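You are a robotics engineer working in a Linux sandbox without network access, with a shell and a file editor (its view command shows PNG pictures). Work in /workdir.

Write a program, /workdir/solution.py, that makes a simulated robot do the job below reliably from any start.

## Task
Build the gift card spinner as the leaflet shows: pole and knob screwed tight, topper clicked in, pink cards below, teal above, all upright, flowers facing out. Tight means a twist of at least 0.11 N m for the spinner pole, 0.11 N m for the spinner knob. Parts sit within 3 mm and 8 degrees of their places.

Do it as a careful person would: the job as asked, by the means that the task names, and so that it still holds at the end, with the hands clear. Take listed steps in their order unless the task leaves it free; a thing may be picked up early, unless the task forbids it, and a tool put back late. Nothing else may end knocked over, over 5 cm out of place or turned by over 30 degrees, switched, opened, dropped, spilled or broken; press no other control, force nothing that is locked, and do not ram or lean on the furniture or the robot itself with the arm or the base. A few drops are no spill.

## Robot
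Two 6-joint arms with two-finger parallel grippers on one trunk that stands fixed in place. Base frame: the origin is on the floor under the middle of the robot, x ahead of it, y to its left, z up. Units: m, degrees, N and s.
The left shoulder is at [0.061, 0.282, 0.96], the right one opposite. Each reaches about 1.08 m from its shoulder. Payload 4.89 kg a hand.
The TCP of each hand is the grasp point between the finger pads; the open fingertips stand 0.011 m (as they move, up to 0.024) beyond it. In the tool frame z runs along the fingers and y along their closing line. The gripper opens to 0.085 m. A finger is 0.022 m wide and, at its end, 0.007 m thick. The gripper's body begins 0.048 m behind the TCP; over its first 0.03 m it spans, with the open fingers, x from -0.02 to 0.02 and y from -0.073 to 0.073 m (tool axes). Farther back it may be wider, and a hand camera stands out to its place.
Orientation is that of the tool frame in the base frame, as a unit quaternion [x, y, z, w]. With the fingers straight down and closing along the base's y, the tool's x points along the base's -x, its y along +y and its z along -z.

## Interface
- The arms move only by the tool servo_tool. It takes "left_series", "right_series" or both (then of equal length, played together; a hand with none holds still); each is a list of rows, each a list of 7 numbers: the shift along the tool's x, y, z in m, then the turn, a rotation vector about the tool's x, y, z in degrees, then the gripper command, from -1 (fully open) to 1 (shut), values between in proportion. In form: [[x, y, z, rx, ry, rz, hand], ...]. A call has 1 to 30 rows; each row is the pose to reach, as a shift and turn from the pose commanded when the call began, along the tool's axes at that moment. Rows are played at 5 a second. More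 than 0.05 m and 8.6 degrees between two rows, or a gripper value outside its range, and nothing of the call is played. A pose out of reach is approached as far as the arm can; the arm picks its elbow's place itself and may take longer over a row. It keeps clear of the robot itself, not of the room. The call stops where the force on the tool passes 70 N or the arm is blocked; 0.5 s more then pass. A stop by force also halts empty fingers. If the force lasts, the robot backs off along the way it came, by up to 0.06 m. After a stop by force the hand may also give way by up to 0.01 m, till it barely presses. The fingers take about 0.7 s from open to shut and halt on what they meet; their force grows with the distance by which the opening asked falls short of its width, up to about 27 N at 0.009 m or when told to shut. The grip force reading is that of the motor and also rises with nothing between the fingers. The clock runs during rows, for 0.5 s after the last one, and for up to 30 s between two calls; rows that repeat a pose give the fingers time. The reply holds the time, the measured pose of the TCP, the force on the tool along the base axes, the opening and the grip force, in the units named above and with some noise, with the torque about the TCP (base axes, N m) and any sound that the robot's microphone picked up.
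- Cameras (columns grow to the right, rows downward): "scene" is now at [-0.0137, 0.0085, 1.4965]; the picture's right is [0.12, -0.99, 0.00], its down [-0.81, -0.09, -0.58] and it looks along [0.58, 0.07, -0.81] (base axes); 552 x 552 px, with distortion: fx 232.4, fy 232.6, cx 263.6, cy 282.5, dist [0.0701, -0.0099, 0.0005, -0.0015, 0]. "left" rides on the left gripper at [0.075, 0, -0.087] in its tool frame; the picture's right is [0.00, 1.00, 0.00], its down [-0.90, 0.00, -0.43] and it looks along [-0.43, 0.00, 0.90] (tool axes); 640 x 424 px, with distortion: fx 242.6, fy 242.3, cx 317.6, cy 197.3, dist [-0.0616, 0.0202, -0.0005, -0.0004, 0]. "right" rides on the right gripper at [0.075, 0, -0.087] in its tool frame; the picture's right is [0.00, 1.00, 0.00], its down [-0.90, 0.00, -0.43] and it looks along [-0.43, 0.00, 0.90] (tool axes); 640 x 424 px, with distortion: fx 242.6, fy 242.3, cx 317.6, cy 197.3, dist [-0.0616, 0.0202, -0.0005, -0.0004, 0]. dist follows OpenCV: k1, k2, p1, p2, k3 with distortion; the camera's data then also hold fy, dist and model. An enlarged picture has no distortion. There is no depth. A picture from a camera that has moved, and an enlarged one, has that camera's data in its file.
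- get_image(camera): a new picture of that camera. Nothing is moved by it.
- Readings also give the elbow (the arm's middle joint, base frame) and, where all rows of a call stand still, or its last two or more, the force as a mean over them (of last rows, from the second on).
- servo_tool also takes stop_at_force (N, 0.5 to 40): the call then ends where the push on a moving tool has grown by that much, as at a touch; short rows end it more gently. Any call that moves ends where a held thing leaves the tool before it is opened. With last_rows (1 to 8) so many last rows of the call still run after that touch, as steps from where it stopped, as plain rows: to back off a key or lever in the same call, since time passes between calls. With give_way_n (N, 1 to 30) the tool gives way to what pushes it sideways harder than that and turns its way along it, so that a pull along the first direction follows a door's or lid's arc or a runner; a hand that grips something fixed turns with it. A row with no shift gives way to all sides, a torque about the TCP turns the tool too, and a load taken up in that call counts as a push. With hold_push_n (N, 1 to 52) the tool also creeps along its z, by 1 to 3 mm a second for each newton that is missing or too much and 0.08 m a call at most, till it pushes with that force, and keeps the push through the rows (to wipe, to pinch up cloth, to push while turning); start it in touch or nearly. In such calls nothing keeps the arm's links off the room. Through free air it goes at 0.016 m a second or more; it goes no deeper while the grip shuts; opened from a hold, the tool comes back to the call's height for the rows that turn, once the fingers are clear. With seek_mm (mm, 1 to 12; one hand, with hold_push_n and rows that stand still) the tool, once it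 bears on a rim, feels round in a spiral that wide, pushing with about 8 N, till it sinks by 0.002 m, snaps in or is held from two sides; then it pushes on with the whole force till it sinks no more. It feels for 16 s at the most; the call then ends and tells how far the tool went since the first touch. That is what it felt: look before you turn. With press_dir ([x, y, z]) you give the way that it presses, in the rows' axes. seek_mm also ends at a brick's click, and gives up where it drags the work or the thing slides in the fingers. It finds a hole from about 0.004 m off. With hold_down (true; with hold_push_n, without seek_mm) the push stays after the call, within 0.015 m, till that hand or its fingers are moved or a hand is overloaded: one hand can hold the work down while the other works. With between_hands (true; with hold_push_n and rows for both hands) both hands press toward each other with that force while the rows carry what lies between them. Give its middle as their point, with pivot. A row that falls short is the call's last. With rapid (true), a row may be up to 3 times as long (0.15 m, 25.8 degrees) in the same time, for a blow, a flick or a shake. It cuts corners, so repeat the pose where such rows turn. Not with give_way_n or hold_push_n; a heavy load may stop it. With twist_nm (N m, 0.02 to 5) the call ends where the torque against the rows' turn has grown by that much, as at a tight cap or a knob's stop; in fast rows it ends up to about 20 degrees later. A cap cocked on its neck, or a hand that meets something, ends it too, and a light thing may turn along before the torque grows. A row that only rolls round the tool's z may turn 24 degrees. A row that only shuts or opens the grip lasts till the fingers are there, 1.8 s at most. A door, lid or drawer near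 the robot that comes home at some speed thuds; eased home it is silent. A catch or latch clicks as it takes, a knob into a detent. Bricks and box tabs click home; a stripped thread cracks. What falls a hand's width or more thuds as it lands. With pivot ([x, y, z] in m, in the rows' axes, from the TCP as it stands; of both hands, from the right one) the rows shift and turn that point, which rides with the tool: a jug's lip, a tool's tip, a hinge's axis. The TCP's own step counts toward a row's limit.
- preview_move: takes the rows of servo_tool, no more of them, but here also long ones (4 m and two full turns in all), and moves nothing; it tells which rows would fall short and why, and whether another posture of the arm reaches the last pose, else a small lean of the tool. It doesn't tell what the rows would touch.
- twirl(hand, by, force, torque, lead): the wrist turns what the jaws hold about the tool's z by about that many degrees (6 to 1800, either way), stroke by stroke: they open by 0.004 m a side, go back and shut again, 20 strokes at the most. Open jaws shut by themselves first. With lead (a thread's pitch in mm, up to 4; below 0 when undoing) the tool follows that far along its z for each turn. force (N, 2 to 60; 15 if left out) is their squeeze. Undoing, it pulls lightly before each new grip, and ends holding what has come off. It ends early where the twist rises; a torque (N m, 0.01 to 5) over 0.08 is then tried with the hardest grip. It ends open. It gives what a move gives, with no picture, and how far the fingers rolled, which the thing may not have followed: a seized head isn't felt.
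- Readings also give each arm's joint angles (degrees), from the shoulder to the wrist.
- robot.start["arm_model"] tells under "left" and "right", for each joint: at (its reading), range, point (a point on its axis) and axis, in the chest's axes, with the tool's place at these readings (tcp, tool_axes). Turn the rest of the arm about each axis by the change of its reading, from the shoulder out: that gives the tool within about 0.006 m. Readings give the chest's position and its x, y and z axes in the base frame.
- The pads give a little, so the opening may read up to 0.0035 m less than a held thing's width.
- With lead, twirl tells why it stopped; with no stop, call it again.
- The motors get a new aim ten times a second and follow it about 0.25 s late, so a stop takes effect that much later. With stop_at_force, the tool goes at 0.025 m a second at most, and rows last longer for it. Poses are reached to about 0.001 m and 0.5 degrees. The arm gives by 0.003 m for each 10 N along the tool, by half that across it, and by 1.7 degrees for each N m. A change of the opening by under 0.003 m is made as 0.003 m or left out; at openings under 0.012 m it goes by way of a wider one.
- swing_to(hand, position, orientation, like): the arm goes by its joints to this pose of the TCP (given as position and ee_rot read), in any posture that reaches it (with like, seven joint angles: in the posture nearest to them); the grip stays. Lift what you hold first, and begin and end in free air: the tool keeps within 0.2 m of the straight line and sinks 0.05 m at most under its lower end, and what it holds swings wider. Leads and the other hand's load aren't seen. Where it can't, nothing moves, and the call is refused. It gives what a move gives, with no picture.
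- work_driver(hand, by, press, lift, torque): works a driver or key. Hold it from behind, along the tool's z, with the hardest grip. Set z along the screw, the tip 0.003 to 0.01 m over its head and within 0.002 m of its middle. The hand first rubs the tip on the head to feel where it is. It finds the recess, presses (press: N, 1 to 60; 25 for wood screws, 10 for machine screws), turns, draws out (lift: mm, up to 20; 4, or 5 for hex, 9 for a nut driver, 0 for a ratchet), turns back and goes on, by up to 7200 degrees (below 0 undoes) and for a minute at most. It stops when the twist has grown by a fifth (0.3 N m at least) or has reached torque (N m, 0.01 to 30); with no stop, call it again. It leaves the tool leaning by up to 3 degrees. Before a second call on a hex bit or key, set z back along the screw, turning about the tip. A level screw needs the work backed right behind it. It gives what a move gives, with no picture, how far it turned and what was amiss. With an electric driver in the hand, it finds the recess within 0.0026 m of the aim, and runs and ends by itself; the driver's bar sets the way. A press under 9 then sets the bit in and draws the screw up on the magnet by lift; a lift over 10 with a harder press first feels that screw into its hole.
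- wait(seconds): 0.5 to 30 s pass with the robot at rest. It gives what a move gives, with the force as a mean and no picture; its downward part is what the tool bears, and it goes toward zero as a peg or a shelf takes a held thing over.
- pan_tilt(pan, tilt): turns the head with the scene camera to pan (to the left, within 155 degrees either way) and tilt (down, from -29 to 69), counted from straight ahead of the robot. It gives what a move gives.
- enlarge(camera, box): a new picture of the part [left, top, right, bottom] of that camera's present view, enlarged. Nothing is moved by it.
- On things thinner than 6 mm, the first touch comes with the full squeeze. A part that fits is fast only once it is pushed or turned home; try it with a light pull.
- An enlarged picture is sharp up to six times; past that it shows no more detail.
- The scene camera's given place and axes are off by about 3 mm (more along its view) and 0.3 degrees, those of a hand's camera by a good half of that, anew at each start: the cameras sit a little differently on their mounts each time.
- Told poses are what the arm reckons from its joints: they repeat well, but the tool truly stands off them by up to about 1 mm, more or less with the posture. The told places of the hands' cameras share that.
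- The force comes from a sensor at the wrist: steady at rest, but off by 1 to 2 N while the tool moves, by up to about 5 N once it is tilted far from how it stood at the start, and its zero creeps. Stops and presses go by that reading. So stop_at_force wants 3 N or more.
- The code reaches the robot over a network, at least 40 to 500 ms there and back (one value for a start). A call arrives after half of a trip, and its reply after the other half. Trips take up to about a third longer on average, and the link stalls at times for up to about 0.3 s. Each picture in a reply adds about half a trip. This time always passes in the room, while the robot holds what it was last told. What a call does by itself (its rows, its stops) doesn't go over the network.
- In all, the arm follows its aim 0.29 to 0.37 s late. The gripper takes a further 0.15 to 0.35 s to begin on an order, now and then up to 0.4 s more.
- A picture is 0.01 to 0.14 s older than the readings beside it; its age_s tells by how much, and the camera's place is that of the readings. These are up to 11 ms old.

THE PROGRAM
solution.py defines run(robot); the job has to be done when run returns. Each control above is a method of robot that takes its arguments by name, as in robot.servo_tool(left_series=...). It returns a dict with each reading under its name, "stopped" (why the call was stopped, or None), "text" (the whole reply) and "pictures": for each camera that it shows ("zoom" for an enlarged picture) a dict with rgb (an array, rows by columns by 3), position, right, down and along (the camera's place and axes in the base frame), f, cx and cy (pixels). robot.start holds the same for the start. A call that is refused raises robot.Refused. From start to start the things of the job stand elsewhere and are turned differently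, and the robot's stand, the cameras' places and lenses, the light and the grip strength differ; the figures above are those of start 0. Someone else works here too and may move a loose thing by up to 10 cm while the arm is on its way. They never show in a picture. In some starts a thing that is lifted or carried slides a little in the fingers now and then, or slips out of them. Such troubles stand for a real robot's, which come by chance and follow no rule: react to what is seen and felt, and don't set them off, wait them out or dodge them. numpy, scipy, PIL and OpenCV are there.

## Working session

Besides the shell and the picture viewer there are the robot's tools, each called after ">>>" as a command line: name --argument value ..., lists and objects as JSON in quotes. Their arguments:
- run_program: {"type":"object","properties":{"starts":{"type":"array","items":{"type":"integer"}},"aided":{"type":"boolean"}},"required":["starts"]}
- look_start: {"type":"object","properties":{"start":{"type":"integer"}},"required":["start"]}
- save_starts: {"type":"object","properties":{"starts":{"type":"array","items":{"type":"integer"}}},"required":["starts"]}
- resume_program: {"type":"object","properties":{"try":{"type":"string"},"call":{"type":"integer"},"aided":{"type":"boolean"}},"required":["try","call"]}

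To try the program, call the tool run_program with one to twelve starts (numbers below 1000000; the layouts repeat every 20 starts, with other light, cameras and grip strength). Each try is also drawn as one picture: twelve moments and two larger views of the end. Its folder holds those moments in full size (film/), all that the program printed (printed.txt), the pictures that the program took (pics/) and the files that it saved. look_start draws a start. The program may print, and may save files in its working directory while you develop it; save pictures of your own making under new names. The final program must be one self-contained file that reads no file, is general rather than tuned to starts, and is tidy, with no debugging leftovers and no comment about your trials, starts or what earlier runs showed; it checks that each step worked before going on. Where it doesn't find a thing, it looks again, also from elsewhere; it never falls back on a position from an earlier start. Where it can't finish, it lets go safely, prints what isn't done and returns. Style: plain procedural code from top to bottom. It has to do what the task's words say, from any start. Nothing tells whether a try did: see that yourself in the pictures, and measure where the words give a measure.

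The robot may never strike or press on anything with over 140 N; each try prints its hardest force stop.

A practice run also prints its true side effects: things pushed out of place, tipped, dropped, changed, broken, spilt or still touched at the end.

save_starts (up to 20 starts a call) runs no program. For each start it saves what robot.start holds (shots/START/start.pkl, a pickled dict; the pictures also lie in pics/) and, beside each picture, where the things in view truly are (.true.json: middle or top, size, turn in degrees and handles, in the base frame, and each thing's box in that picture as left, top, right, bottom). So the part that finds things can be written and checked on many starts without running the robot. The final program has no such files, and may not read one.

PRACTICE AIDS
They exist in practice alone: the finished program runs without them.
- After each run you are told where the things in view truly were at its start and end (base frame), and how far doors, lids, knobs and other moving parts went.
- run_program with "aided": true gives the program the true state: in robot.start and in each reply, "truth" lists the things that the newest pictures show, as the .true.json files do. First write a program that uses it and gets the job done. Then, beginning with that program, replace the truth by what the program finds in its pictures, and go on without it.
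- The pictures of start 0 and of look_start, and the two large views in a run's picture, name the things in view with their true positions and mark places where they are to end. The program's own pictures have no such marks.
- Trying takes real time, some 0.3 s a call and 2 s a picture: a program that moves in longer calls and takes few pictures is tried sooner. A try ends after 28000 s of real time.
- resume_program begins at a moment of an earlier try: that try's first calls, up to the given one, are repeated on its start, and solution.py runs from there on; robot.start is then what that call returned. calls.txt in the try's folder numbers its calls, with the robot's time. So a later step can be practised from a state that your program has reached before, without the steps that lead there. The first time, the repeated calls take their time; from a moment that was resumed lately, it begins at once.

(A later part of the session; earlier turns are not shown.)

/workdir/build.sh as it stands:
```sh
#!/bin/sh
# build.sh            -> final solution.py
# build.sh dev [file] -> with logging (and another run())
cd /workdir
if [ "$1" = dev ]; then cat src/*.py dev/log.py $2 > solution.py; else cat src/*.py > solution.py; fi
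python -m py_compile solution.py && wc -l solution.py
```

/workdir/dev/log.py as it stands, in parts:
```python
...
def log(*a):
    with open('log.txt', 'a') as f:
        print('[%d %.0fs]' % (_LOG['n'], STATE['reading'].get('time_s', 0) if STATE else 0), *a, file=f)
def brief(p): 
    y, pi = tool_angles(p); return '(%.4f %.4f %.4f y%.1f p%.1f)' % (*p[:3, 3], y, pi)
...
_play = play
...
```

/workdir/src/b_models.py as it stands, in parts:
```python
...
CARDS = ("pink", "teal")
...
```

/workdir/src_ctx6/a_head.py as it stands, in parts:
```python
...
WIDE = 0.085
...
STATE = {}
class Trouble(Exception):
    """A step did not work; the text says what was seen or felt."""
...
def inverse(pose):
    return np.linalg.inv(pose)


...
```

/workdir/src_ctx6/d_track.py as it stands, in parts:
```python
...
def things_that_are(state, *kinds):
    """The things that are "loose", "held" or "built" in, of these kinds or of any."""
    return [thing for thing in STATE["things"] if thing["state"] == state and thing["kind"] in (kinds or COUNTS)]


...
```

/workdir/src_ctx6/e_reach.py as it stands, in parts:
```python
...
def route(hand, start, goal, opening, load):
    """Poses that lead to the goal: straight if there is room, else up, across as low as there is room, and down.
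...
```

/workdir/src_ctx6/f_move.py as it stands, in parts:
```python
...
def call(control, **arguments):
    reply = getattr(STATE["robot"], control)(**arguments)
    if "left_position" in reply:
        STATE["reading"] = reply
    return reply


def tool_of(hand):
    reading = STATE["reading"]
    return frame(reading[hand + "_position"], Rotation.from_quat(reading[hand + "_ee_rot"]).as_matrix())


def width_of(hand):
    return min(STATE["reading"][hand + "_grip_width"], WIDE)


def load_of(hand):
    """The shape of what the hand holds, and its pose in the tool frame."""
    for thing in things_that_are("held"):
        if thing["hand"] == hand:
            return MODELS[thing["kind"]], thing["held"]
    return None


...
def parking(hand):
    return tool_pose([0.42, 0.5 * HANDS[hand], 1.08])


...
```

View /workdir/runs/016_start38/film.png

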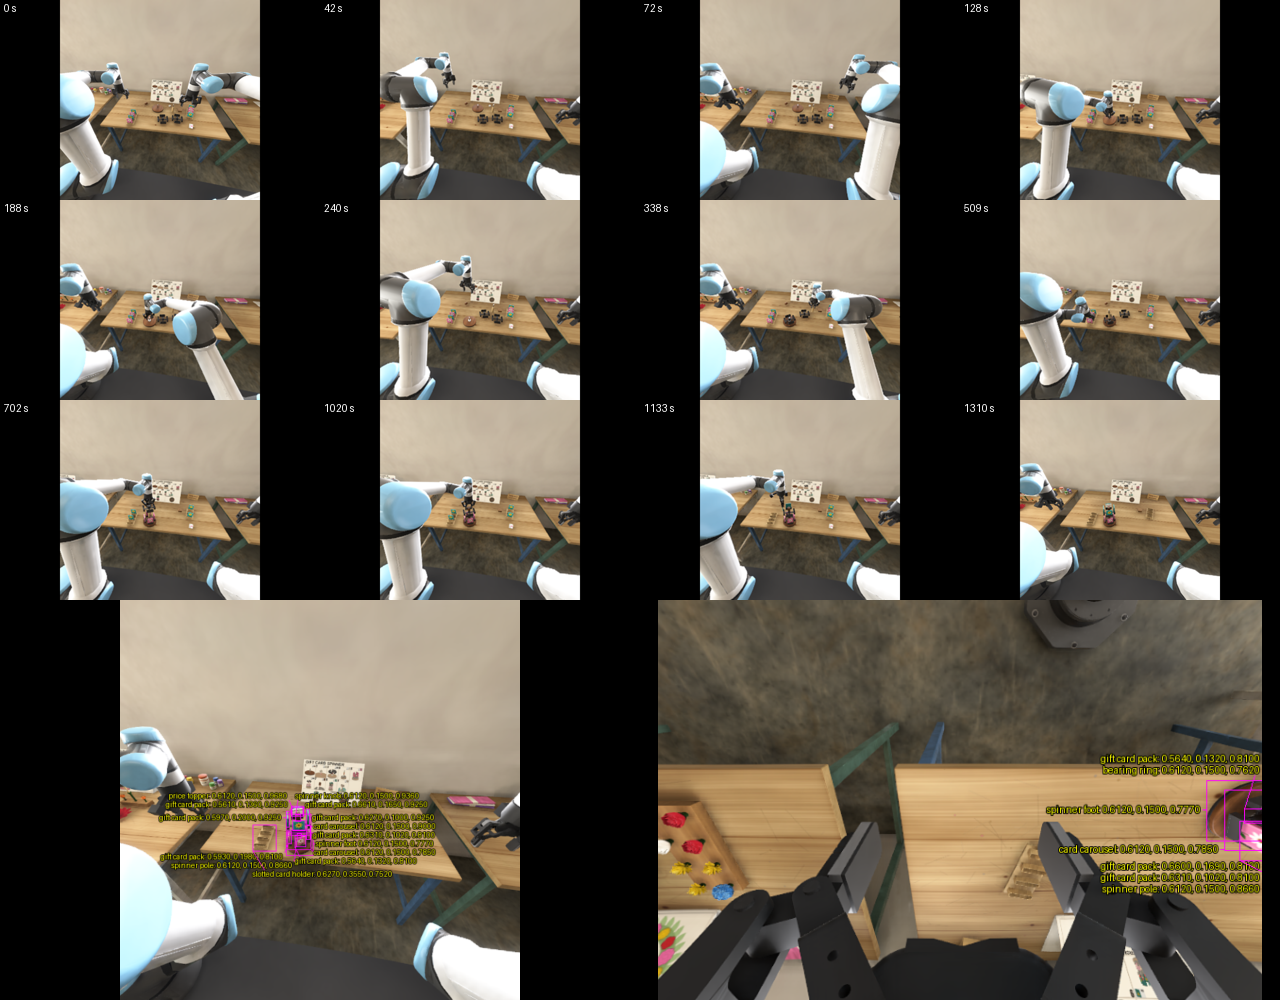

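```bash
cd /workdir && ls runs/016_start37 | grep -v -E '^(v|s)[0-9]' ; for d in runs/014_* runs/015_* runs/016_*; do grep -h -B6 "left the tool'\]" $d/log.txt | grep -E "grip |CARRY|left the tool" | cut -c1-150 | sed "s|^|${d:5} |"; grep -h -A1 "left the tool'\]" $d/log.txt | grep FOLLOW | cut -c1-150;  done; grep -A14 "TROUBLE" runs/016_start37/log.txt | grep -E "search|CARRY|place" | cut -c1-260
```

```text
calls.txt
film
film.png
fits.jsonl
log.txt
pics
printed.txt
solution.py
014_start0 [316 994s] CARRY teal loose left (0.7911 0.4195 0.8215 y1.6 p0.0) -> SPINNER (0.6818 0.0778 0.9605 y-60.6 p0.0) cost 2.4
014_start0 [324 1014s]   grip 0.0560 27.0 F [-0.8, -0.1, 1.1]
014_start0 [326 1021s]    reply servo_tool ['heard: thud', 'stopped in row 16 (left hand): the held thing left the tool'] 
014_start0 [397 1168s]   grip 0.0560 26.9 F [0.1, 0.0, 1.0]
014_start0 [399 1174s]    reply servo_tool ['heard: thud', 'stopped in row 14 (right hand): the held thing left the tool'] 
[326 1021s]   FOLLOW 21 (0.7908 0.4202 0.8683 y2.7 p0.2) (0.6823 0.0777 0.9946 y-60.6 p0.2) at (0.7176 0.1887 1.0082 y-39.9 p0.0) time_s: 1020.8 | lef
[399 1174s]   FOLLOW 20 (0.7034 -0.3362 0.8684 y20.4 p0.0) (0.6635 0.0060 0.9944 y30.5 p0.0) at (0.6812 -0.1521 1.0089 y25.8 p-0.3) time_s: 1173.9 | l
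014_start4 [50 114s] CARRY ring loose right (0.9003 -0.0529 0.7668 y60.0 p10.0) -> table (0.7910 -0.3343 0.7668 y-60.0 p10.0) cost 7.9
014_start4 [57 127s]   grip 0.0296 44.7 F [0.1, 0.2, 0.3]
014_start4 [60 138s]    reply servo_tool ['heard: thud', 'stopped in row 15 (right hand): the held thing left the tool'] 
014_start4 [185 557s]   grip 0.0560 44.7 F [0.3, -1.7, -0.2]
014_start4 [187 564s]    reply servo_tool ['stopped in row 20 (left hand): the held thing left the tool'] 
[60 138s]   FOLLOW 35 (0.9005 -0.0531 0.8030 y60.0 p9.5) (0.7910 -0.3343 0.7968 y-60.0 p9.5) at (0.7909 -0.3341 0.8051 y-60.0 p9.4) time_s: 138.0 | le
[187 564s]   FOLLOW 33 (0.6966 0.2288 0.8729 y18.0 p10.3) (0.7463 -0.0316 0.8794 y-151.9 p10.3) at (0.7291 0.0644 0.8946 y-89.7 p10.2) time_s: 564.0 |
015_start0 [72 176s] CARRY carousel loose left (0.7340 0.2727 0.7789 y15.4 p0.0) -> SPINNER (0.7107 0.0323 0.8069 y-60.0 p0.0) cost 2.1
015_start0 [79 192s]   grip 0.0240 26.3 F [0.0, 0.6, 0.3]
015_start0 [80 194s]    reply servo_tool ['stopped in row 6 (left hand): the held thing left the tool'] 
[80 194s]   FOLLOW 4 (0.7335 0.2727 0.7830 y15.3 p-0.1) (0.7335 0.2727 0.7989 y15.3 p-0.1) at (0.7334 0.2726 0.7986 y15.4 p-0.1) time_s: 194.1 | left_
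015_start2 [234 590s] CARRY carousel loose right (0.7248 -0.1393 0.7789 y-1.1 p0.0) -> SPINNER (0.7288 0.0141 0.9219 y29.3 p0.0) cost 2.3
015_start2 [244 615s]   grip 0.0240 40.2 F [0.1, -0.3, -0.3]
015_start2 [246 619s]    reply servo_tool ['stopped in row 6 (right hand): the held thing left the tool'] 
[246 619s]   FOLLOW 18 (0.7255 -0.1403 0.8154 y-1.4 p-0.5) (0.7286 0.0144 0.9814 y29.3 p-0.3) at (0.7246 -0.1411 0.9288 y-1.4 p0.0) time_s: 618.8 | le
015_start4 [204 574s] CARRY pink loose left (0.7841 0.2578 0.8214 y18.2 p10.0) -> SPINNER (0.6548 -0.0830 0.8454 y29.5 p10.0) cost 3.4
015_start4 [214 600s]   grip 0.0560 44.6 F [0.6, -1.5, 0.3]
015_start4 [216 607s]    reply servo_tool ['heard: thud', 'stopped in row 17 (left hand): the held thing left the tool'] 
015_start4 [270 723s]   grip 0.0560 44.7 F [0.1, -0.8, -0.4]
015_start4 [273 732s]    reply servo_tool ['heard: thud', 'stopped in row 5 (left hand): the held thing left the tool'] 
[216 607s]   FOLLOW 29 (0.7849 0.2573 0.8682 y17.9 p10.1) (0.6551 -0.0830 0.8805 y29.5 p10.1) at (0.6924 0.0108 1.0311 y26.5 p10.1) time_s: 607.1 | le
[273 732s]   FOLLOW 46 (0.6988 0.2291 0.8679 y18.5 p-9.9) (0.6539 -0.0835 0.8794 y-150.5 p-9.8) at (0.6749 0.0581 1.0288 y-74.4 p-10.4) time_s: 732.1 
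016_start37 [267 841s] CARRY teal loose left (0.7323 0.3382 0.8215 y5.0 p0.0) -> SPINNER (0.7828 0.0206 0.9605 y-152.1 p0.0) cost 2.2
016_start37 [274 857s]   grip 0.0560 30.4 F [0.3, 0.1, 0.2]
016_start37 [276 864s]    reply servo_tool ['heard: thud', 'stopped in row 20 (left hand): the held thing left the tool'] 
[276 864s]   FOLLOW 36 (0.7323 0.3379 0.8688 y4.8 p-0.3) (0.7828 0.0208 0.9950 y-152.1 p-0.3) at (0.7550 0.1983 1.0097 y-64.3 p-0.3) time_s: 864.1 | l
016_start39 [84 186s] CARRY carousel loose left (0.6345 0.2680 0.7789 y10.7 p0.0) -> SPINNER (0.7116 0.0413 0.8069 y-60.0 p0.0) cost 2.1
016_start39 [91 201s]   grip 0.0240 41.8 F [-0.8, 0.0, 1.1]
016_start39 [93 204s]    reply servo_tool ['stopped in row 5 (left hand): the held thing left the tool'] 
[93 204s]   FOLLOW 19 (0.6347 0.2695 0.8159 y10.4 p-0.1) (0.7114 0.0412 0.8659 y-60.0 p-0.1) at (0.6343 0.2705 0.8807 y10.4 p0.0) time_s: 204.1 | left
016_start4 [383 1144s] CARRY topper loose right (0.9040 -0.1254 0.7611 y2.7 p0.0) -> table (0.7527 -0.2351 0.7611 y30.0 p0.0) cost 12.9
016_start4 [392 1164s]   grip 0.0560 45.0 F [0.1, 0.2, -0.1]
016_start4 [394 1168s]    reply servo_tool ['stopped in row 5 (right hand): the held thing left the tool'] 
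[394 1168s]   FOLLOW 11 (0.9036 -0.1248 0.7932 y2.8 p-0.5) (0.7523 -0.2353 0.7905 y30.0 p-0.5) at (0.8703 -0.1486 0.8055 y8.3 p-0.2) time_s: 1168.1 | 
[304 918s]   search foot [282, 284, 286, 289, 291, 295, 297, 299, 302, 304] [([0.738, -0.004, 0.78], 0.44, '3'), ([0.812, -0.252, 0.78], 0.11, '260')]
[304 918s]   search teal [282, 284, 286, 289, 291, 295, 297, 299, 302, 304] [([0.75, 0.228, 0.778], 0.66, '1'), ([0.511, -0.704, 0.778], 0.25, '347'), ([0.945, -0.687, 0.786], 0.24, '413'), ([0.958, -0.702, 0.778], 0.2, '433'), ([0.502, -0.668, 0.778], 0.19, '
[304 918s]   in place teal [('(0.7619 -0.0494 0.8894 x-62.1 t0.0/0)', 0.18), ('(0.7834 0.0204 0.8880 x27.9 t0.0/0)', 0.19), ('(0.7135 0.0419 0.8829 x117.9 t0.0/0)', 0.25), ('(0.6920 -0.0280 0.8948 x-152.1 t0.0/0)', 0.18)]
[304 918s] CARRY teal loose left (0.7504 0.2275 0.8135 y-49.6 p0.0) -> SPINNER (0.7834 0.0204 0.9605 y-152.1 p0.0) cost 2.3
```

```bash
cd /workdir && cat > dev/drops.py <<'E'


# ================= dev: forced drops at random points of a carry
MOST_TROUBLES = 12
_DROP = {'rng': None, 'n': 0}
_travel = travel
def travel(hand, goal):
    if _DROP['rng'] is None: _DROP['rng'] = np.random.default_rng(int(abs(STATE['robot'].start['left_position'][0]) * 1e6) + int(STATE['robot'].start['pictures']['scene']['rgb'].sum()))
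    rng = _DROP['rng']
    held = [t for t in things_that_are('held') if t['hand'] == hand]
    if held and not np.allclose(goal, parking(hand)) and _DROP['n'] < 4 and rng.random() < (0.15 if held[0]['kind'] in CARDS else 0.3):
        other = "left" if hand == "right" else "right"
        poses = route(hand, tool_of(hand), goal, width_of(hand), load_of(hand))
        k = int(rng.uniform(.15, .9) * len(poses)) + 1
        if k > 20: _play(hand, poses[:k - 20]); start = poses[k - 21]; poses = poses[k - 20:]; k = 20
        else: start = tool_of(hand)
        shut, wide = 1 - 2 * STATE[hand]['opening'] / WIDE, max(-1, 1 - 2 * (width_of(hand) + .012) / WIDE)
        rows = []
        for i, p in enumerate(poses[:k + 4]):
            s = inverse(start) @ p; rows.append([*s[:3, 3], *Rotation.from_matrix(s[:3, :3]).as_rotvec(degrees=True), shut if i < k - 1 else wide])
        rows += [rows[-1]] * 2
        call('servo_tool', **{hand + '_series': np.array(rows).tolist()})
        _DROP['n'] += 1
        log('DROP', held[0]['kind'], brief(poses[min(k, len(poses) - 1)]), 'axis', [np.round(t['pose'][:2, 3], 3) for t in STATE['things'] if t['kind'] == 'foot'])
        _play(hand, [tool_of(hand)])
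        raise Trouble('forced drop')
    _travel(hand, goal)
E
./build.sh dev dev/drops.py
```

```text
1714 solution.py
```

>>> run_program --starts '[41,43,45,47,48,49,52,53]' --aided true

```text
start 41: the program ran to its end; ended at 815 s after 345 calls; force stops 0; side effects: none; picture: runs/017_start41/film.png
truly, at the start (base frame, m): spinner foot middle [0.833, 0.112, 0.777], turned -103.0 degrees; bearing ring middle [0.551, 0.21, 0.746], turned -149.0 degrees; card carousel middle [0.684, 0.322, 0.757], turned 71.0 degrees; gift card pack middle [0.621, 0.47, 0.786], turned -73.0 degrees; gift card pack middle [0.71, 0.497, 0.786], turned -73.0 degrees; gift card pack middle [0.771, -0.241, 0.786], turned -56.0 degrees; gift card pack middle [0.809, -0.215, 0.786], turned -56.0 degrees; card carousel middle [0.647, 0.079, 0.757], turned -63.0 degrees; gift card pack middle [0.666, 0.484, 0.786], turned -73.0 degrees; gift card pack middle [0.754, 0.51, 0.786], turned -73.0 degrees; gift card pack middle [0.732, -0.266, 0.786], turned -56.0 degrees; gift card pack middle [0.847, -0.19, 0.786], turned -56.0 degrees; spinner pole middle [0.775, -0.01, 0.803], turned -64.0 degrees; spinner knob middle [0.66, 0.199, 0.754], turned -131.0 degrees; price topper middle [0.594, -0.066, 0.746], turned 69.0 degrees; slotted card holder middle [0.688, 0.49, 0.752], turned -73.0 degrees
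truly, at the end (base frame, m): spinner foot middle [0.63, 0.132, 0.777], turned -90.0 degrees; bearing ring middle [0.536, 0.203, 0.746], turned -145.0 degrees; card carousel middle [0.688, 0.322, 0.757], turned 70.0 degrees; gift card pack middle [0.621, 0.47, 0.786], turned -73.0 degrees; gift card pack middle [0.71, 0.497, 0.786], turned -73.0 degrees; gift card pack middle [0.771, -0.241, 0.786], turned -56.0 degrees; gift card pack middle [0.809, -0.215, 0.786], turned -56.0 degrees; card carousel middle [0.71, -0.112, 0.757], turned -90.0 degrees; gift card pack middle [0.666, 0.484, 0.786], turned -73.0 degrees; gift card pack middle [0.754, 0.51, 0.786], turned -73.0 degrees; gift card pack middle [0.732, -0.266, 0.786], turned -56.0 degrees; gift card pack middle [0.847, -0.19, 0.786], turned -56.0 degrees; spinner pole middle [0.775, -0.01, 0.803], turned -64.0 degrees; spinner knob middle [0.757, 0.114, 0.754], turned -41.0 degrees; price topper middle [0.561, -0.032, 0.746], turned 76.0 degrees; slotted card holder middle [0.688, 0.49, 0.752], turned -73.0 degrees
Setback: forced drop
Setback: forced drop
Setback: forced drop
Setback: the foot meets something over the table
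Setback: forced drop
Setback: the ring is not where it was
Setback: the ring is not where it was
Setback: the jaws read 0.015 m on the ring
Setback: the jaws read 0.036 m on the ring
Setback: no hand can take the ring anywhere
Setback: the ring is not seen between the fingers
Setback: the ring is not seen between the fingers
EXC RuntimeError: dev: too many troubles

start 43: the program ran to its end; ended at 2327 s after 1000 calls; force stops 0; side effects: none; picture: runs/017_start43/film.png
truly, at the start (base frame, m): spinner foot middle [0.873, -0.063, 0.777], turned -3.0 degrees; bearing ring middle [0.954, 0.201, 0.746], turned -4.0 degrees; card carousel middle [0.757, 0.14, 0.757], turned 113.0 degrees; gift card pack middle [0.725, 0.343, 0.786], turned -80.0 degrees; gift card pack middle [0.816, 0.359, 0.786], turned -80.0 degrees; gift card pack middle [0.755, -0.357, 0.786], turned -107.0 degrees; gift card pack middle [0.799, -0.371, 0.786], turned -107.0 degrees; card carousel middle [0.669, -0.053, 0.757], turned 146.0 degrees; gift card pack middle [0.771, 0.351, 0.786], turned -80.0 degrees; gift card pack middle [0.861, 0.367, 0.786], turned -80.0 degrees; gift card pack middle [0.711, -0.343, 0.786], turned -107.0 degrees; gift card pack middle [0.843, -0.384, 0.786], turned -107.0 degrees; spinner pole middle [0.766, -0.204, 0.803], turned -97.0 degrees; spinner knob middle [0.612, 0.363, 0.754], turned 25.0 degrees; price topper middle [0.615, -0.312, 0.746], turned 161.0 degrees; slotted card holder middle [0.793, 0.355, 0.752], turned -80.0 degrees
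truly, at the end (base frame, m): spinner foot middle [0.727, -0.012, 0.777], turned -3.0 degrees; bearing ring middle [0.728, -0.012, 0.762], turned -35.0 degrees; card carousel middle [0.757, 0.14, 0.757], turned 113.0 degrees; gift card pack middle [0.725, 0.343, 0.786], turned -80.0 degrees; gift card pack middle [0.816, 0.359, 0.786], turned -80.0 degrees; gift card pack middle [0.755, -0.357, 0.786], turned -107.0 degrees; gift card pack middle [0.799, -0.371, 0.786], turned -107.0 degrees; card carousel middle [0.722, -0.052, 0.78], turned 107.0 degrees; gift card pack middle [0.771, 0.351, 0.786], turned -80.0 degrees; gift card pack middle [0.861, 0.367, 0.786], turned -80.0 degrees; gift card pack middle [0.711, -0.343, 0.786], turned -107.0 degrees; gift card pack middle [0.843, -0.384, 0.786], turned -107.0 degrees; spinner pole middle [0.766, -0.204, 0.803], turned -97.0 degrees; spinner knob middle [0.612, 0.363, 0.754], turned 25.0 degrees; price topper middle [0.615, -0.312, 0.746], turned 161.0 degrees
Setback: forced drop
Setback: not to be found: carousel
Setback: not to be found: carousel
Setback: not to be found: carousel
Setback: not to be found: carousel
Setback: not to be found: carousel
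Setback: not to be found: carousel
Setback: not to be found: carousel
Setback: not to be found: carousel
Setback: not to be found: carousel
Setback: not to be found: carousel
Setback: not to be found: carousel
Not done: carousel, pole, pink, pink, pink, pink, carousel, knob, teal, teal, teal, teal, topper

start 45: the program ran to its end; ended at 2692 s after 1073 calls; force stops 0; side effects: none; picture: runs/017_start45/film.png
truly, at the start (base frame, m): spinner foot middle [0.577, -0.114, 0.777], turned -1.0 degrees; bearing ring middle [0.773, 0.211, 0.746], turned -94.0 degrees; card carousel middle [0.628, 0.101, 0.757], turned -74.0 degrees; gift card pack middle [0.57, 0.265, 0.786], turned -59.0 degrees; gift card pack middle [0.649, 0.312, 0.786], turned -59.0 degrees; gift card pack middle [0.714, -0.47, 0.786], turned -63.0 degrees; gift card pack middle [0.755, -0.449, 0.786], turned -63.0 degrees; card carousel middle [0.596, -0.299, 0.757], turned -87.0 degrees; gift card pack middle [0.61, 0.289, 0.786], turned -59.0 degrees; gift card pack middle [0.689, 0.336, 0.786], turned -59.0 degrees; gift card pack middle [0.674, -0.491, 0.786], turned -63.0 degrees; gift card pack middle [0.796, -0.427, 0.786], turned -63.0 degrees; spinner pole middle [0.692, -0.288, 0.803], turned -117.0 degrees; spinner knob middle [0.728, -0.223, 0.754], turned -13.0 degrees; price topper middle [0.835, -0.199, 0.746], turned -108.0 degrees; sign block middle [0.78, -0.305, 0.751], turned -90.0 degrees
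truly, at the end (base frame, m): spinner foot middle [0.577, -0.114, 0.777], turned -1.0 degrees; bearing ring middle [0.577, -0.114, 0.762], turned -126.0 degrees; card carousel middle [0.736, -0.012, 0.757], turned -65.0 degrees; gift card pack middle [0.627, -0.102, 0.81], turned 104.0 degrees; gift card pack middle [0.563, -0.06, 0.81], turned -166.0 degrees; gift card pack middle [0.526, -0.125, 0.81], turned -77.0 degrees; gift card pack middle [0.589, -0.163, 0.81], turned 14.0 degrees; card carousel middle [0.576, -0.114, 0.785], turned -76.0 degrees; gift card pack middle [0.61, 0.289, 0.786], turned -59.0 degrees; gift card pack middle [0.689, 0.336, 0.786], turned -59.0 degrees; gift card pack middle [0.796, -0.427, 0.786], turned -63.0 degrees; spinner pole middle [0.577, -0.114, 0.866], turned -85.0 degrees; spinner knob middle [0.728, -0.223, 0.754], turned -13.0 degrees; price topper middle [0.835, -0.199, 0.746], turned -108.0 degrees; leaflet middle [1.005, 0.027, 0.873], turned -97.0 degrees; sign block middle [0.78, -0.305, 0.751], turned -90.0 degrees
Setback: forced drop
Setback: forced drop
Setback: the carousel is not where it was
Setback: not to be found: carousel
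Setback: not to be found: carousel
Setback: not to be found: carousel
Setback: not to be found: carousel
Setback: not to be found: carousel
Setback: not to be found: carousel
Setback: not to be found: carousel
Setback: not to be found: carousel
Setback: not to be found: carousel
EXC RuntimeError: dev: too many troubles

start 47: the program ran to its end; ended at 1732 s after 594 calls; force stops 0; side effects: none; picture: runs/017_start47/film.png
truly, at the start (base frame, m): spinner foot middle [0.685, -0.021, 0.777], turned -16.0 degrees; bearing ring middle [0.958, 0.168, 0.746], turned 115.0 degrees; card carousel middle [0.855, 0.154, 0.757], turned -86.0 degrees; gift card pack middle [0.576, 0.308, 0.786], turned -67.0 degrees; gift card pack middle [0.661, 0.345, 0.786], turned -67.0 degrees; gift card pack middle [0.628, -0.381, 0.786], turned -103.0 degrees; gift card pack middle [0.672, -0.391, 0.786], turned -103.0 degrees; card carousel middle [0.618, -0.202, 0.757], turned -82.0 degrees; gift card pack middle [0.619, 0.327, 0.786], turned -67.0 degrees; gift card pack middle [0.703, 0.363, 0.786], turned -67.0 degrees; gift card pack middle [0.583, -0.37, 0.786], turned -103.0 degrees; gift card pack middle [0.717, -0.402, 0.786], turned -103.0 degrees; spinner pole middle [0.719, -0.232, 0.803], turned -62.0 degrees; spinner knob middle [0.552, 0.005, 0.754], turned 46.0 degrees; price topper middle [0.805, -0.346, 0.746], turned 129.0 degrees; slotted card holder middle [0.64, 0.336, 0.752], turned -67.0 degrees
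truly, at the end (base frame, m): spinner foot middle [0.685, -0.021, 0.777], turned -16.0 degrees; bearing ring middle [0.685, -0.021, 0.762], turned 83.0 degrees; card carousel middle [0.685, -0.021, 0.9], turned -145.0 degrees; gift card pack middle [0.728, 0.007, 0.81], turned 122.0 degrees; gift card pack middle [0.657, 0.023, 0.81], turned -148.0 degrees; gift card pack middle [0.641, -0.049, 0.81], turned -58.0 degrees; gift card pack middle [0.712, -0.065, 0.81], turned 32.0 degrees; card carousel middle [0.685, -0.021, 0.785], turned -58.0 degrees; gift card pack middle [0.728, 0.008, 0.925], turned 125.0 degrees; gift card pack middle [0.655, 0.022, 0.925], turned -145.0 degrees; gift card pack middle [0.715, -0.064, 0.925], turned 35.0 degrees; gift card pack middle [0.643, -0.052, 0.925], turned -55.0 degrees; spinner pole middle [0.685, -0.021, 0.867], turned -26.0 degrees; spinner knob middle [0.685, -0.021, 0.936], turned 155.0 degrees; price topper middle [0.685, -0.021, 0.968], turned 123.0 degrees; slotted card holder middle [0.65, -0.386, 0.752], turned -103.0 degrees
Setback: forced drop
Setback: forced drop
Setback: forced drop
Setback: forced drop
Setback: the left hand was stopped: stopped in row 17 (left hand): the held thing left the tool; the commanded pose is now the measured one
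The spinner is built.

start 48: the program ran to its end; ended at 1769 s after 622 calls; force stops 0; side effects: none; picture: runs/017_start48/film.png
truly, at the start (base frame, m): spinner foot middle [0.715, 0.02, 0.777], turned -69.0 degrees; bearing ring middle [0.52, 0.047, 0.746], turned 127.0 degrees; card carousel middle [0.574, 0.217, 0.757], turned -176.0 degrees; gift card pack middle [0.567, 0.434, 0.786], turned -118.0 degrees; gift card pack middle [0.648, 0.39, 0.786], turned -118.0 degrees; gift card pack middle [0.684, -0.323, 0.786], turned -109.0 degrees; gift card pack middle [0.728, -0.337, 0.786], turned -109.0 degrees; card carousel middle [0.553, -0.173, 0.757], turned -22.0 degrees; gift card pack middle [0.607, 0.412, 0.786], turned -118.0 degrees; gift card pack middle [0.688, 0.368, 0.786], turned -118.0 degrees; gift card pack middle [0.641, -0.308, 0.786], turned -109.0 degrees; gift card pack middle [0.772, -0.352, 0.786], turned -109.0 degrees; spinner pole middle [0.787, -0.115, 0.803], turned -86.0 degrees; spinner knob middle [0.847, 0.153, 0.754], turned 15.0 degrees; price topper middle [0.52, -0.367, 0.746], turned 72.0 degrees; slotted card holder middle [0.628, 0.401, 0.752], turned -118.0 degrees
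truly, at the end (base frame, m): spinner foot middle [0.713, 0.021, 0.777], turned -72.0 degrees; bearing ring middle [0.713, 0.021, 0.762], turned 124.0 degrees; card carousel middle [0.714, 0.021, 0.785], turned 118.0 degrees; gift card pack middle [0.759, 0.045, 0.81], turned 118.0 degrees; gift card pack middle [0.69, 0.067, 0.81], turned -152.0 degrees; gift card pack middle [0.738, -0.024, 0.81], turned 28.0 degrees; gift card pack middle [0.668, -0.004, 0.81], turned -62.0 degrees; card carousel middle [0.713, 0.021, 0.9], turned 25.0 degrees; gift card pack middle [0.76, 0.044, 0.925], turned 115.0 degrees; gift card pack middle [0.692, 0.069, 0.925], turned -155.0 degrees; gift card pack middle [0.666, 0.0, 0.925], turned -65.0 degrees; gift card pack middle [0.736, -0.025, 0.925], turned 25.0 degrees; spinner pole middle [0.713, 0.021, 0.866], turned -58.0 degrees; spinner knob middle [0.713, 0.021, 0.936], turned -8.0 degrees; price topper middle [0.713, 0.021, 0.968], turned 115.0 degrees; slotted card holder middle [0.628, 0.402, 0.752], turned -119.0 degrees
Setback: forced drop
Setback: forced drop
Setback: the pink meets something over the table
Setback: forced drop
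Setback: forced drop
The spinner is built.

start 49: the program ran to its end; ended at 1744 s after 770 calls; force stops 0; side effects: none; picture: runs/017_start49/film.png
truly, at the start (base frame, m): spinner foot middle [0.767, -0.037, 0.777], turned 39.0 degrees; bearing ring middle [0.695, 0.17, 0.746], turned -22.0 degrees; card carousel middle [0.568, 0.084, 0.757], turned 176.0 degrees; gift card pack middle [0.55, 0.249, 0.786], turned -74.0 degrees; gift card pack middle [0.639, 0.273, 0.786], turned -74.0 degrees; gift card pack middle [0.659, -0.461, 0.786], turned -97.0 degrees; gift card pack middle [0.704, -0.466, 0.786], turned -97.0 degrees; card carousel middle [0.567, -0.237, 0.757], turned -88.0 degrees; gift card pack middle [0.594, 0.261, 0.786], turned -74.0 degrees; gift card pack middle [0.683, 0.286, 0.786], turned -74.0 degrees; gift card pack middle [0.613, -0.455, 0.786], turned -97.0 degrees; gift card pack middle [0.75, -0.472, 0.786], turned -97.0 degrees; spinner pole middle [0.774, -0.175, 0.803], turned -84.0 degrees; spinner knob middle [0.747, 0.113, 0.754], turned -145.0 degrees; price topper middle [0.695, -0.29, 0.746], turned -158.0 degrees; slotted card holder middle [0.616, 0.267, 0.752], turned -74.0 degrees
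truly, at the end (base frame, m): spinner foot middle [0.727, -0.012, 0.777], turned 44.0 degrees; bearing ring middle [0.728, -0.012, 0.762], turned -50.0 degrees; card carousel middle [0.568, 0.084, 0.757], turned 176.0 degrees; gift card pack middle [0.55, 0.249, 0.786], turned -74.0 degrees; gift card pack middle [0.639, 0.273, 0.786], turned -74.0 degrees; gift card pack middle [0.659, -0.461, 0.786], turned -97.0 degrees; gift card pack middle [0.704, -0.466, 0.786], turned -97.0 degrees; card carousel middle [0.567, -0.237, 0.757], turned -88.0 degrees; gift card pack middle [0.594, 0.261, 0.786], turned -74.0 degrees; gift card pack middle [0.683, 0.286, 0.786], turned -74.0 degrees; gift card pack middle [0.613, -0.455, 0.786], turned -97.0 degrees; gift card pack middle [0.75, -0.472, 0.786], turned -97.0 degrees; spinner pole middle [0.774, -0.175, 0.803], turned -84.0 degrees; spinner knob middle [0.747, 0.113, 0.754], turned -145.0 degrees; price topper middle [0.695, -0.29, 0.746], turned -158.0 degrees; sign block middle [0.78, -0.305, 0.751], turned -90.0 degrees
Setback: forced drop
Setback: forced drop
Setback: forced drop
Setback: no hand can take the ring anywhere
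Setback: no hand can take the ring anywhere
Setback: the ring is not where it was
Setback: not to be found: ring
Setback: the ring is not where it was
Setback: not to be found: ring
Setback: not to be found: ring
Setback: not to be found: ring
Setback: not to be found: ring
EXC RuntimeError: dev: too many troubles

start 52: the program ran to its end; ended at 1612 s after 584 calls; force stops 0; side effects: none; picture: runs/017_start52/film.png
truly, at the start (base frame, m): spinner foot middle [0.69, -0.046, 0.777], turned 86.0 degrees; bearing ring middle [0.845, -0.012, 0.746], turned 36.0 degrees; card carousel middle [0.653, 0.13, 0.757], turned 172.0 degrees; gift card pack middle [0.784, 0.288, 0.786], turned -124.0 degrees; gift card pack middle [0.86, 0.236, 0.786], turned -124.0 degrees; gift card pack middle [0.682, -0.457, 0.786], turned -66.0 degrees; gift card pack middle [0.724, -0.438, 0.786], turned -66.0 degrees; card carousel middle [0.727, -0.276, 0.757], turned -82.0 degrees; gift card pack middle [0.822, 0.262, 0.786], turned -124.0 degrees; gift card pack middle [0.898, 0.211, 0.786], turned -124.0 degrees; gift card pack middle [0.64, -0.476, 0.786], turned -66.0 degrees; gift card pack middle [0.766, -0.419, 0.786], turned -66.0 degrees; spinner pole middle [0.941, -0.157, 0.803], turned -106.0 degrees; spinner knob middle [0.927, 0.033, 0.754], turned -129.0 degrees; price topper middle [0.868, -0.097, 0.746], turned 24.0 degrees; slotted card holder middle [0.703, -0.448, 0.752], turned -66.0 degrees
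truly, at the end (base frame, m): spinner foot middle [0.69, -0.046, 0.777], turned 86.0 degrees; card carousel middle [0.69, -0.046, 0.9], turned 118.0 degrees; gift card pack middle [0.734, -0.019, 0.81], turned 121.0 degrees; gift card pack middle [0.716, -0.09, 0.81], turned 30.0 degrees; gift card pack middle [0.663, -0.001, 0.81], turned -149.0 degrees; gift card pack middle [0.645, -0.072, 0.81], turned -59.0 degrees; card carousel middle [0.69, -0.046, 0.785], turned -59.0 degrees; gift card pack middle [0.735, -0.021, 0.925], turned 118.0 degrees; gift card pack middle [0.714, -0.091, 0.925], turned 27.0 degrees; gift card pack middle [0.666, 0.001, 0.925], turned -153.0 degrees; gift card pack middle [0.643, -0.069, 0.925], turned -63.0 degrees; spinner pole middle [0.69, -0.046, 0.866], turned -76.0 degrees; spinner knob middle [0.69, -0.046, 0.936], turned 54.0 degrees; price topper middle [0.69, -0.046, 0.968], turned 114.0 degrees; slotted card holder middle [0.703, -0.448, 0.752], turned -66.0 degrees
Setback: forced drop
Setback: forced drop
Setback: forced drop
Setback: forced drop
The spinner is built.

start 53: the program ran to its end; ended at 1310 s after 496 calls; force stops 0; side effects: none; picture: runs/017_start53/film.png
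truly, at the start (base frame, m): spinner foot middle [0.802, 0.099, 0.777], turned 172.0 degrees; bearing ring middle [0.626, 0.079, 0.746], turned -81.0 degrees; card carousel middle [0.566, 0.193, 0.757], turned 159.0 degrees; gift card pack middle [0.674, 0.365, 0.786], turned -61.0 degrees; gift card pack middle [0.755, 0.409, 0.786], turned -61.0 degrees; gift card pack middle [0.673, -0.259, 0.786], turned -91.0 degrees; gift card pack middle [0.719, -0.259, 0.786], turned -91.0 degrees; card carousel middle [0.669, -0.113, 0.757], turned -25.0 degrees; gift card pack middle [0.714, 0.387, 0.786], turned -61.0 degrees; gift card pack middle [0.795, 0.432, 0.786], turned -61.0 degrees; gift card pack middle [0.627, -0.258, 0.786], turned -91.0 degrees; gift card pack middle [0.765, -0.26, 0.786], turned -91.0 degrees; spinner pole middle [0.883, -0.026, 0.803], turned -68.0 degrees; spinner knob middle [0.873, 0.409, 0.754], turned 161.0 degrees; price topper middle [0.678, -0.39, 0.746], turned 62.0 degrees; slotted card holder middle [0.735, 0.398, 0.752], turned -61.0 degrees
truly, at the end (base frame, m): spinner foot middle [0.737, 0.025, 0.777], turned 136.0 degrees; bearing ring middle [0.737, 0.025, 0.762], turned -81.0 degrees; card carousel middle [0.736, 0.025, 0.785], turned -179.0 degrees; gift card pack middle [0.735, 0.076, 0.81], turned -179.0 degrees; gift card pack middle [0.788, 0.025, 0.81], turned 91.0 degrees; gift card pack middle [0.738, -0.027, 0.81], turned 1.0 degrees; gift card pack middle [0.685, 0.024, 0.81], turned -89.0 degrees; card carousel middle [0.737, 0.025, 0.9], turned 0.0 degrees; gift card pack middle [0.735, 0.077, 0.925], turned -179.0 degrees; gift card pack middle [0.684, 0.025, 0.925], turned -90.0 degrees; gift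 card pack middle [0.737, -0.027, 0.925], turned 0.0 degrees; gift card pack middle [0.788, 0.025, 0.925], turned 90.0 degrees; spinner pole middle [0.737, 0.025, 0.866], turned -90.0 degrees; spinner knob middle [0.737, 0.025, 0.936], turned 147.0 degrees; price topper middle [0.737, 0.025, 0.968], turned 90.0 degrees
Setback: forced drop
Setback: forced drop
The spinner is built.
```

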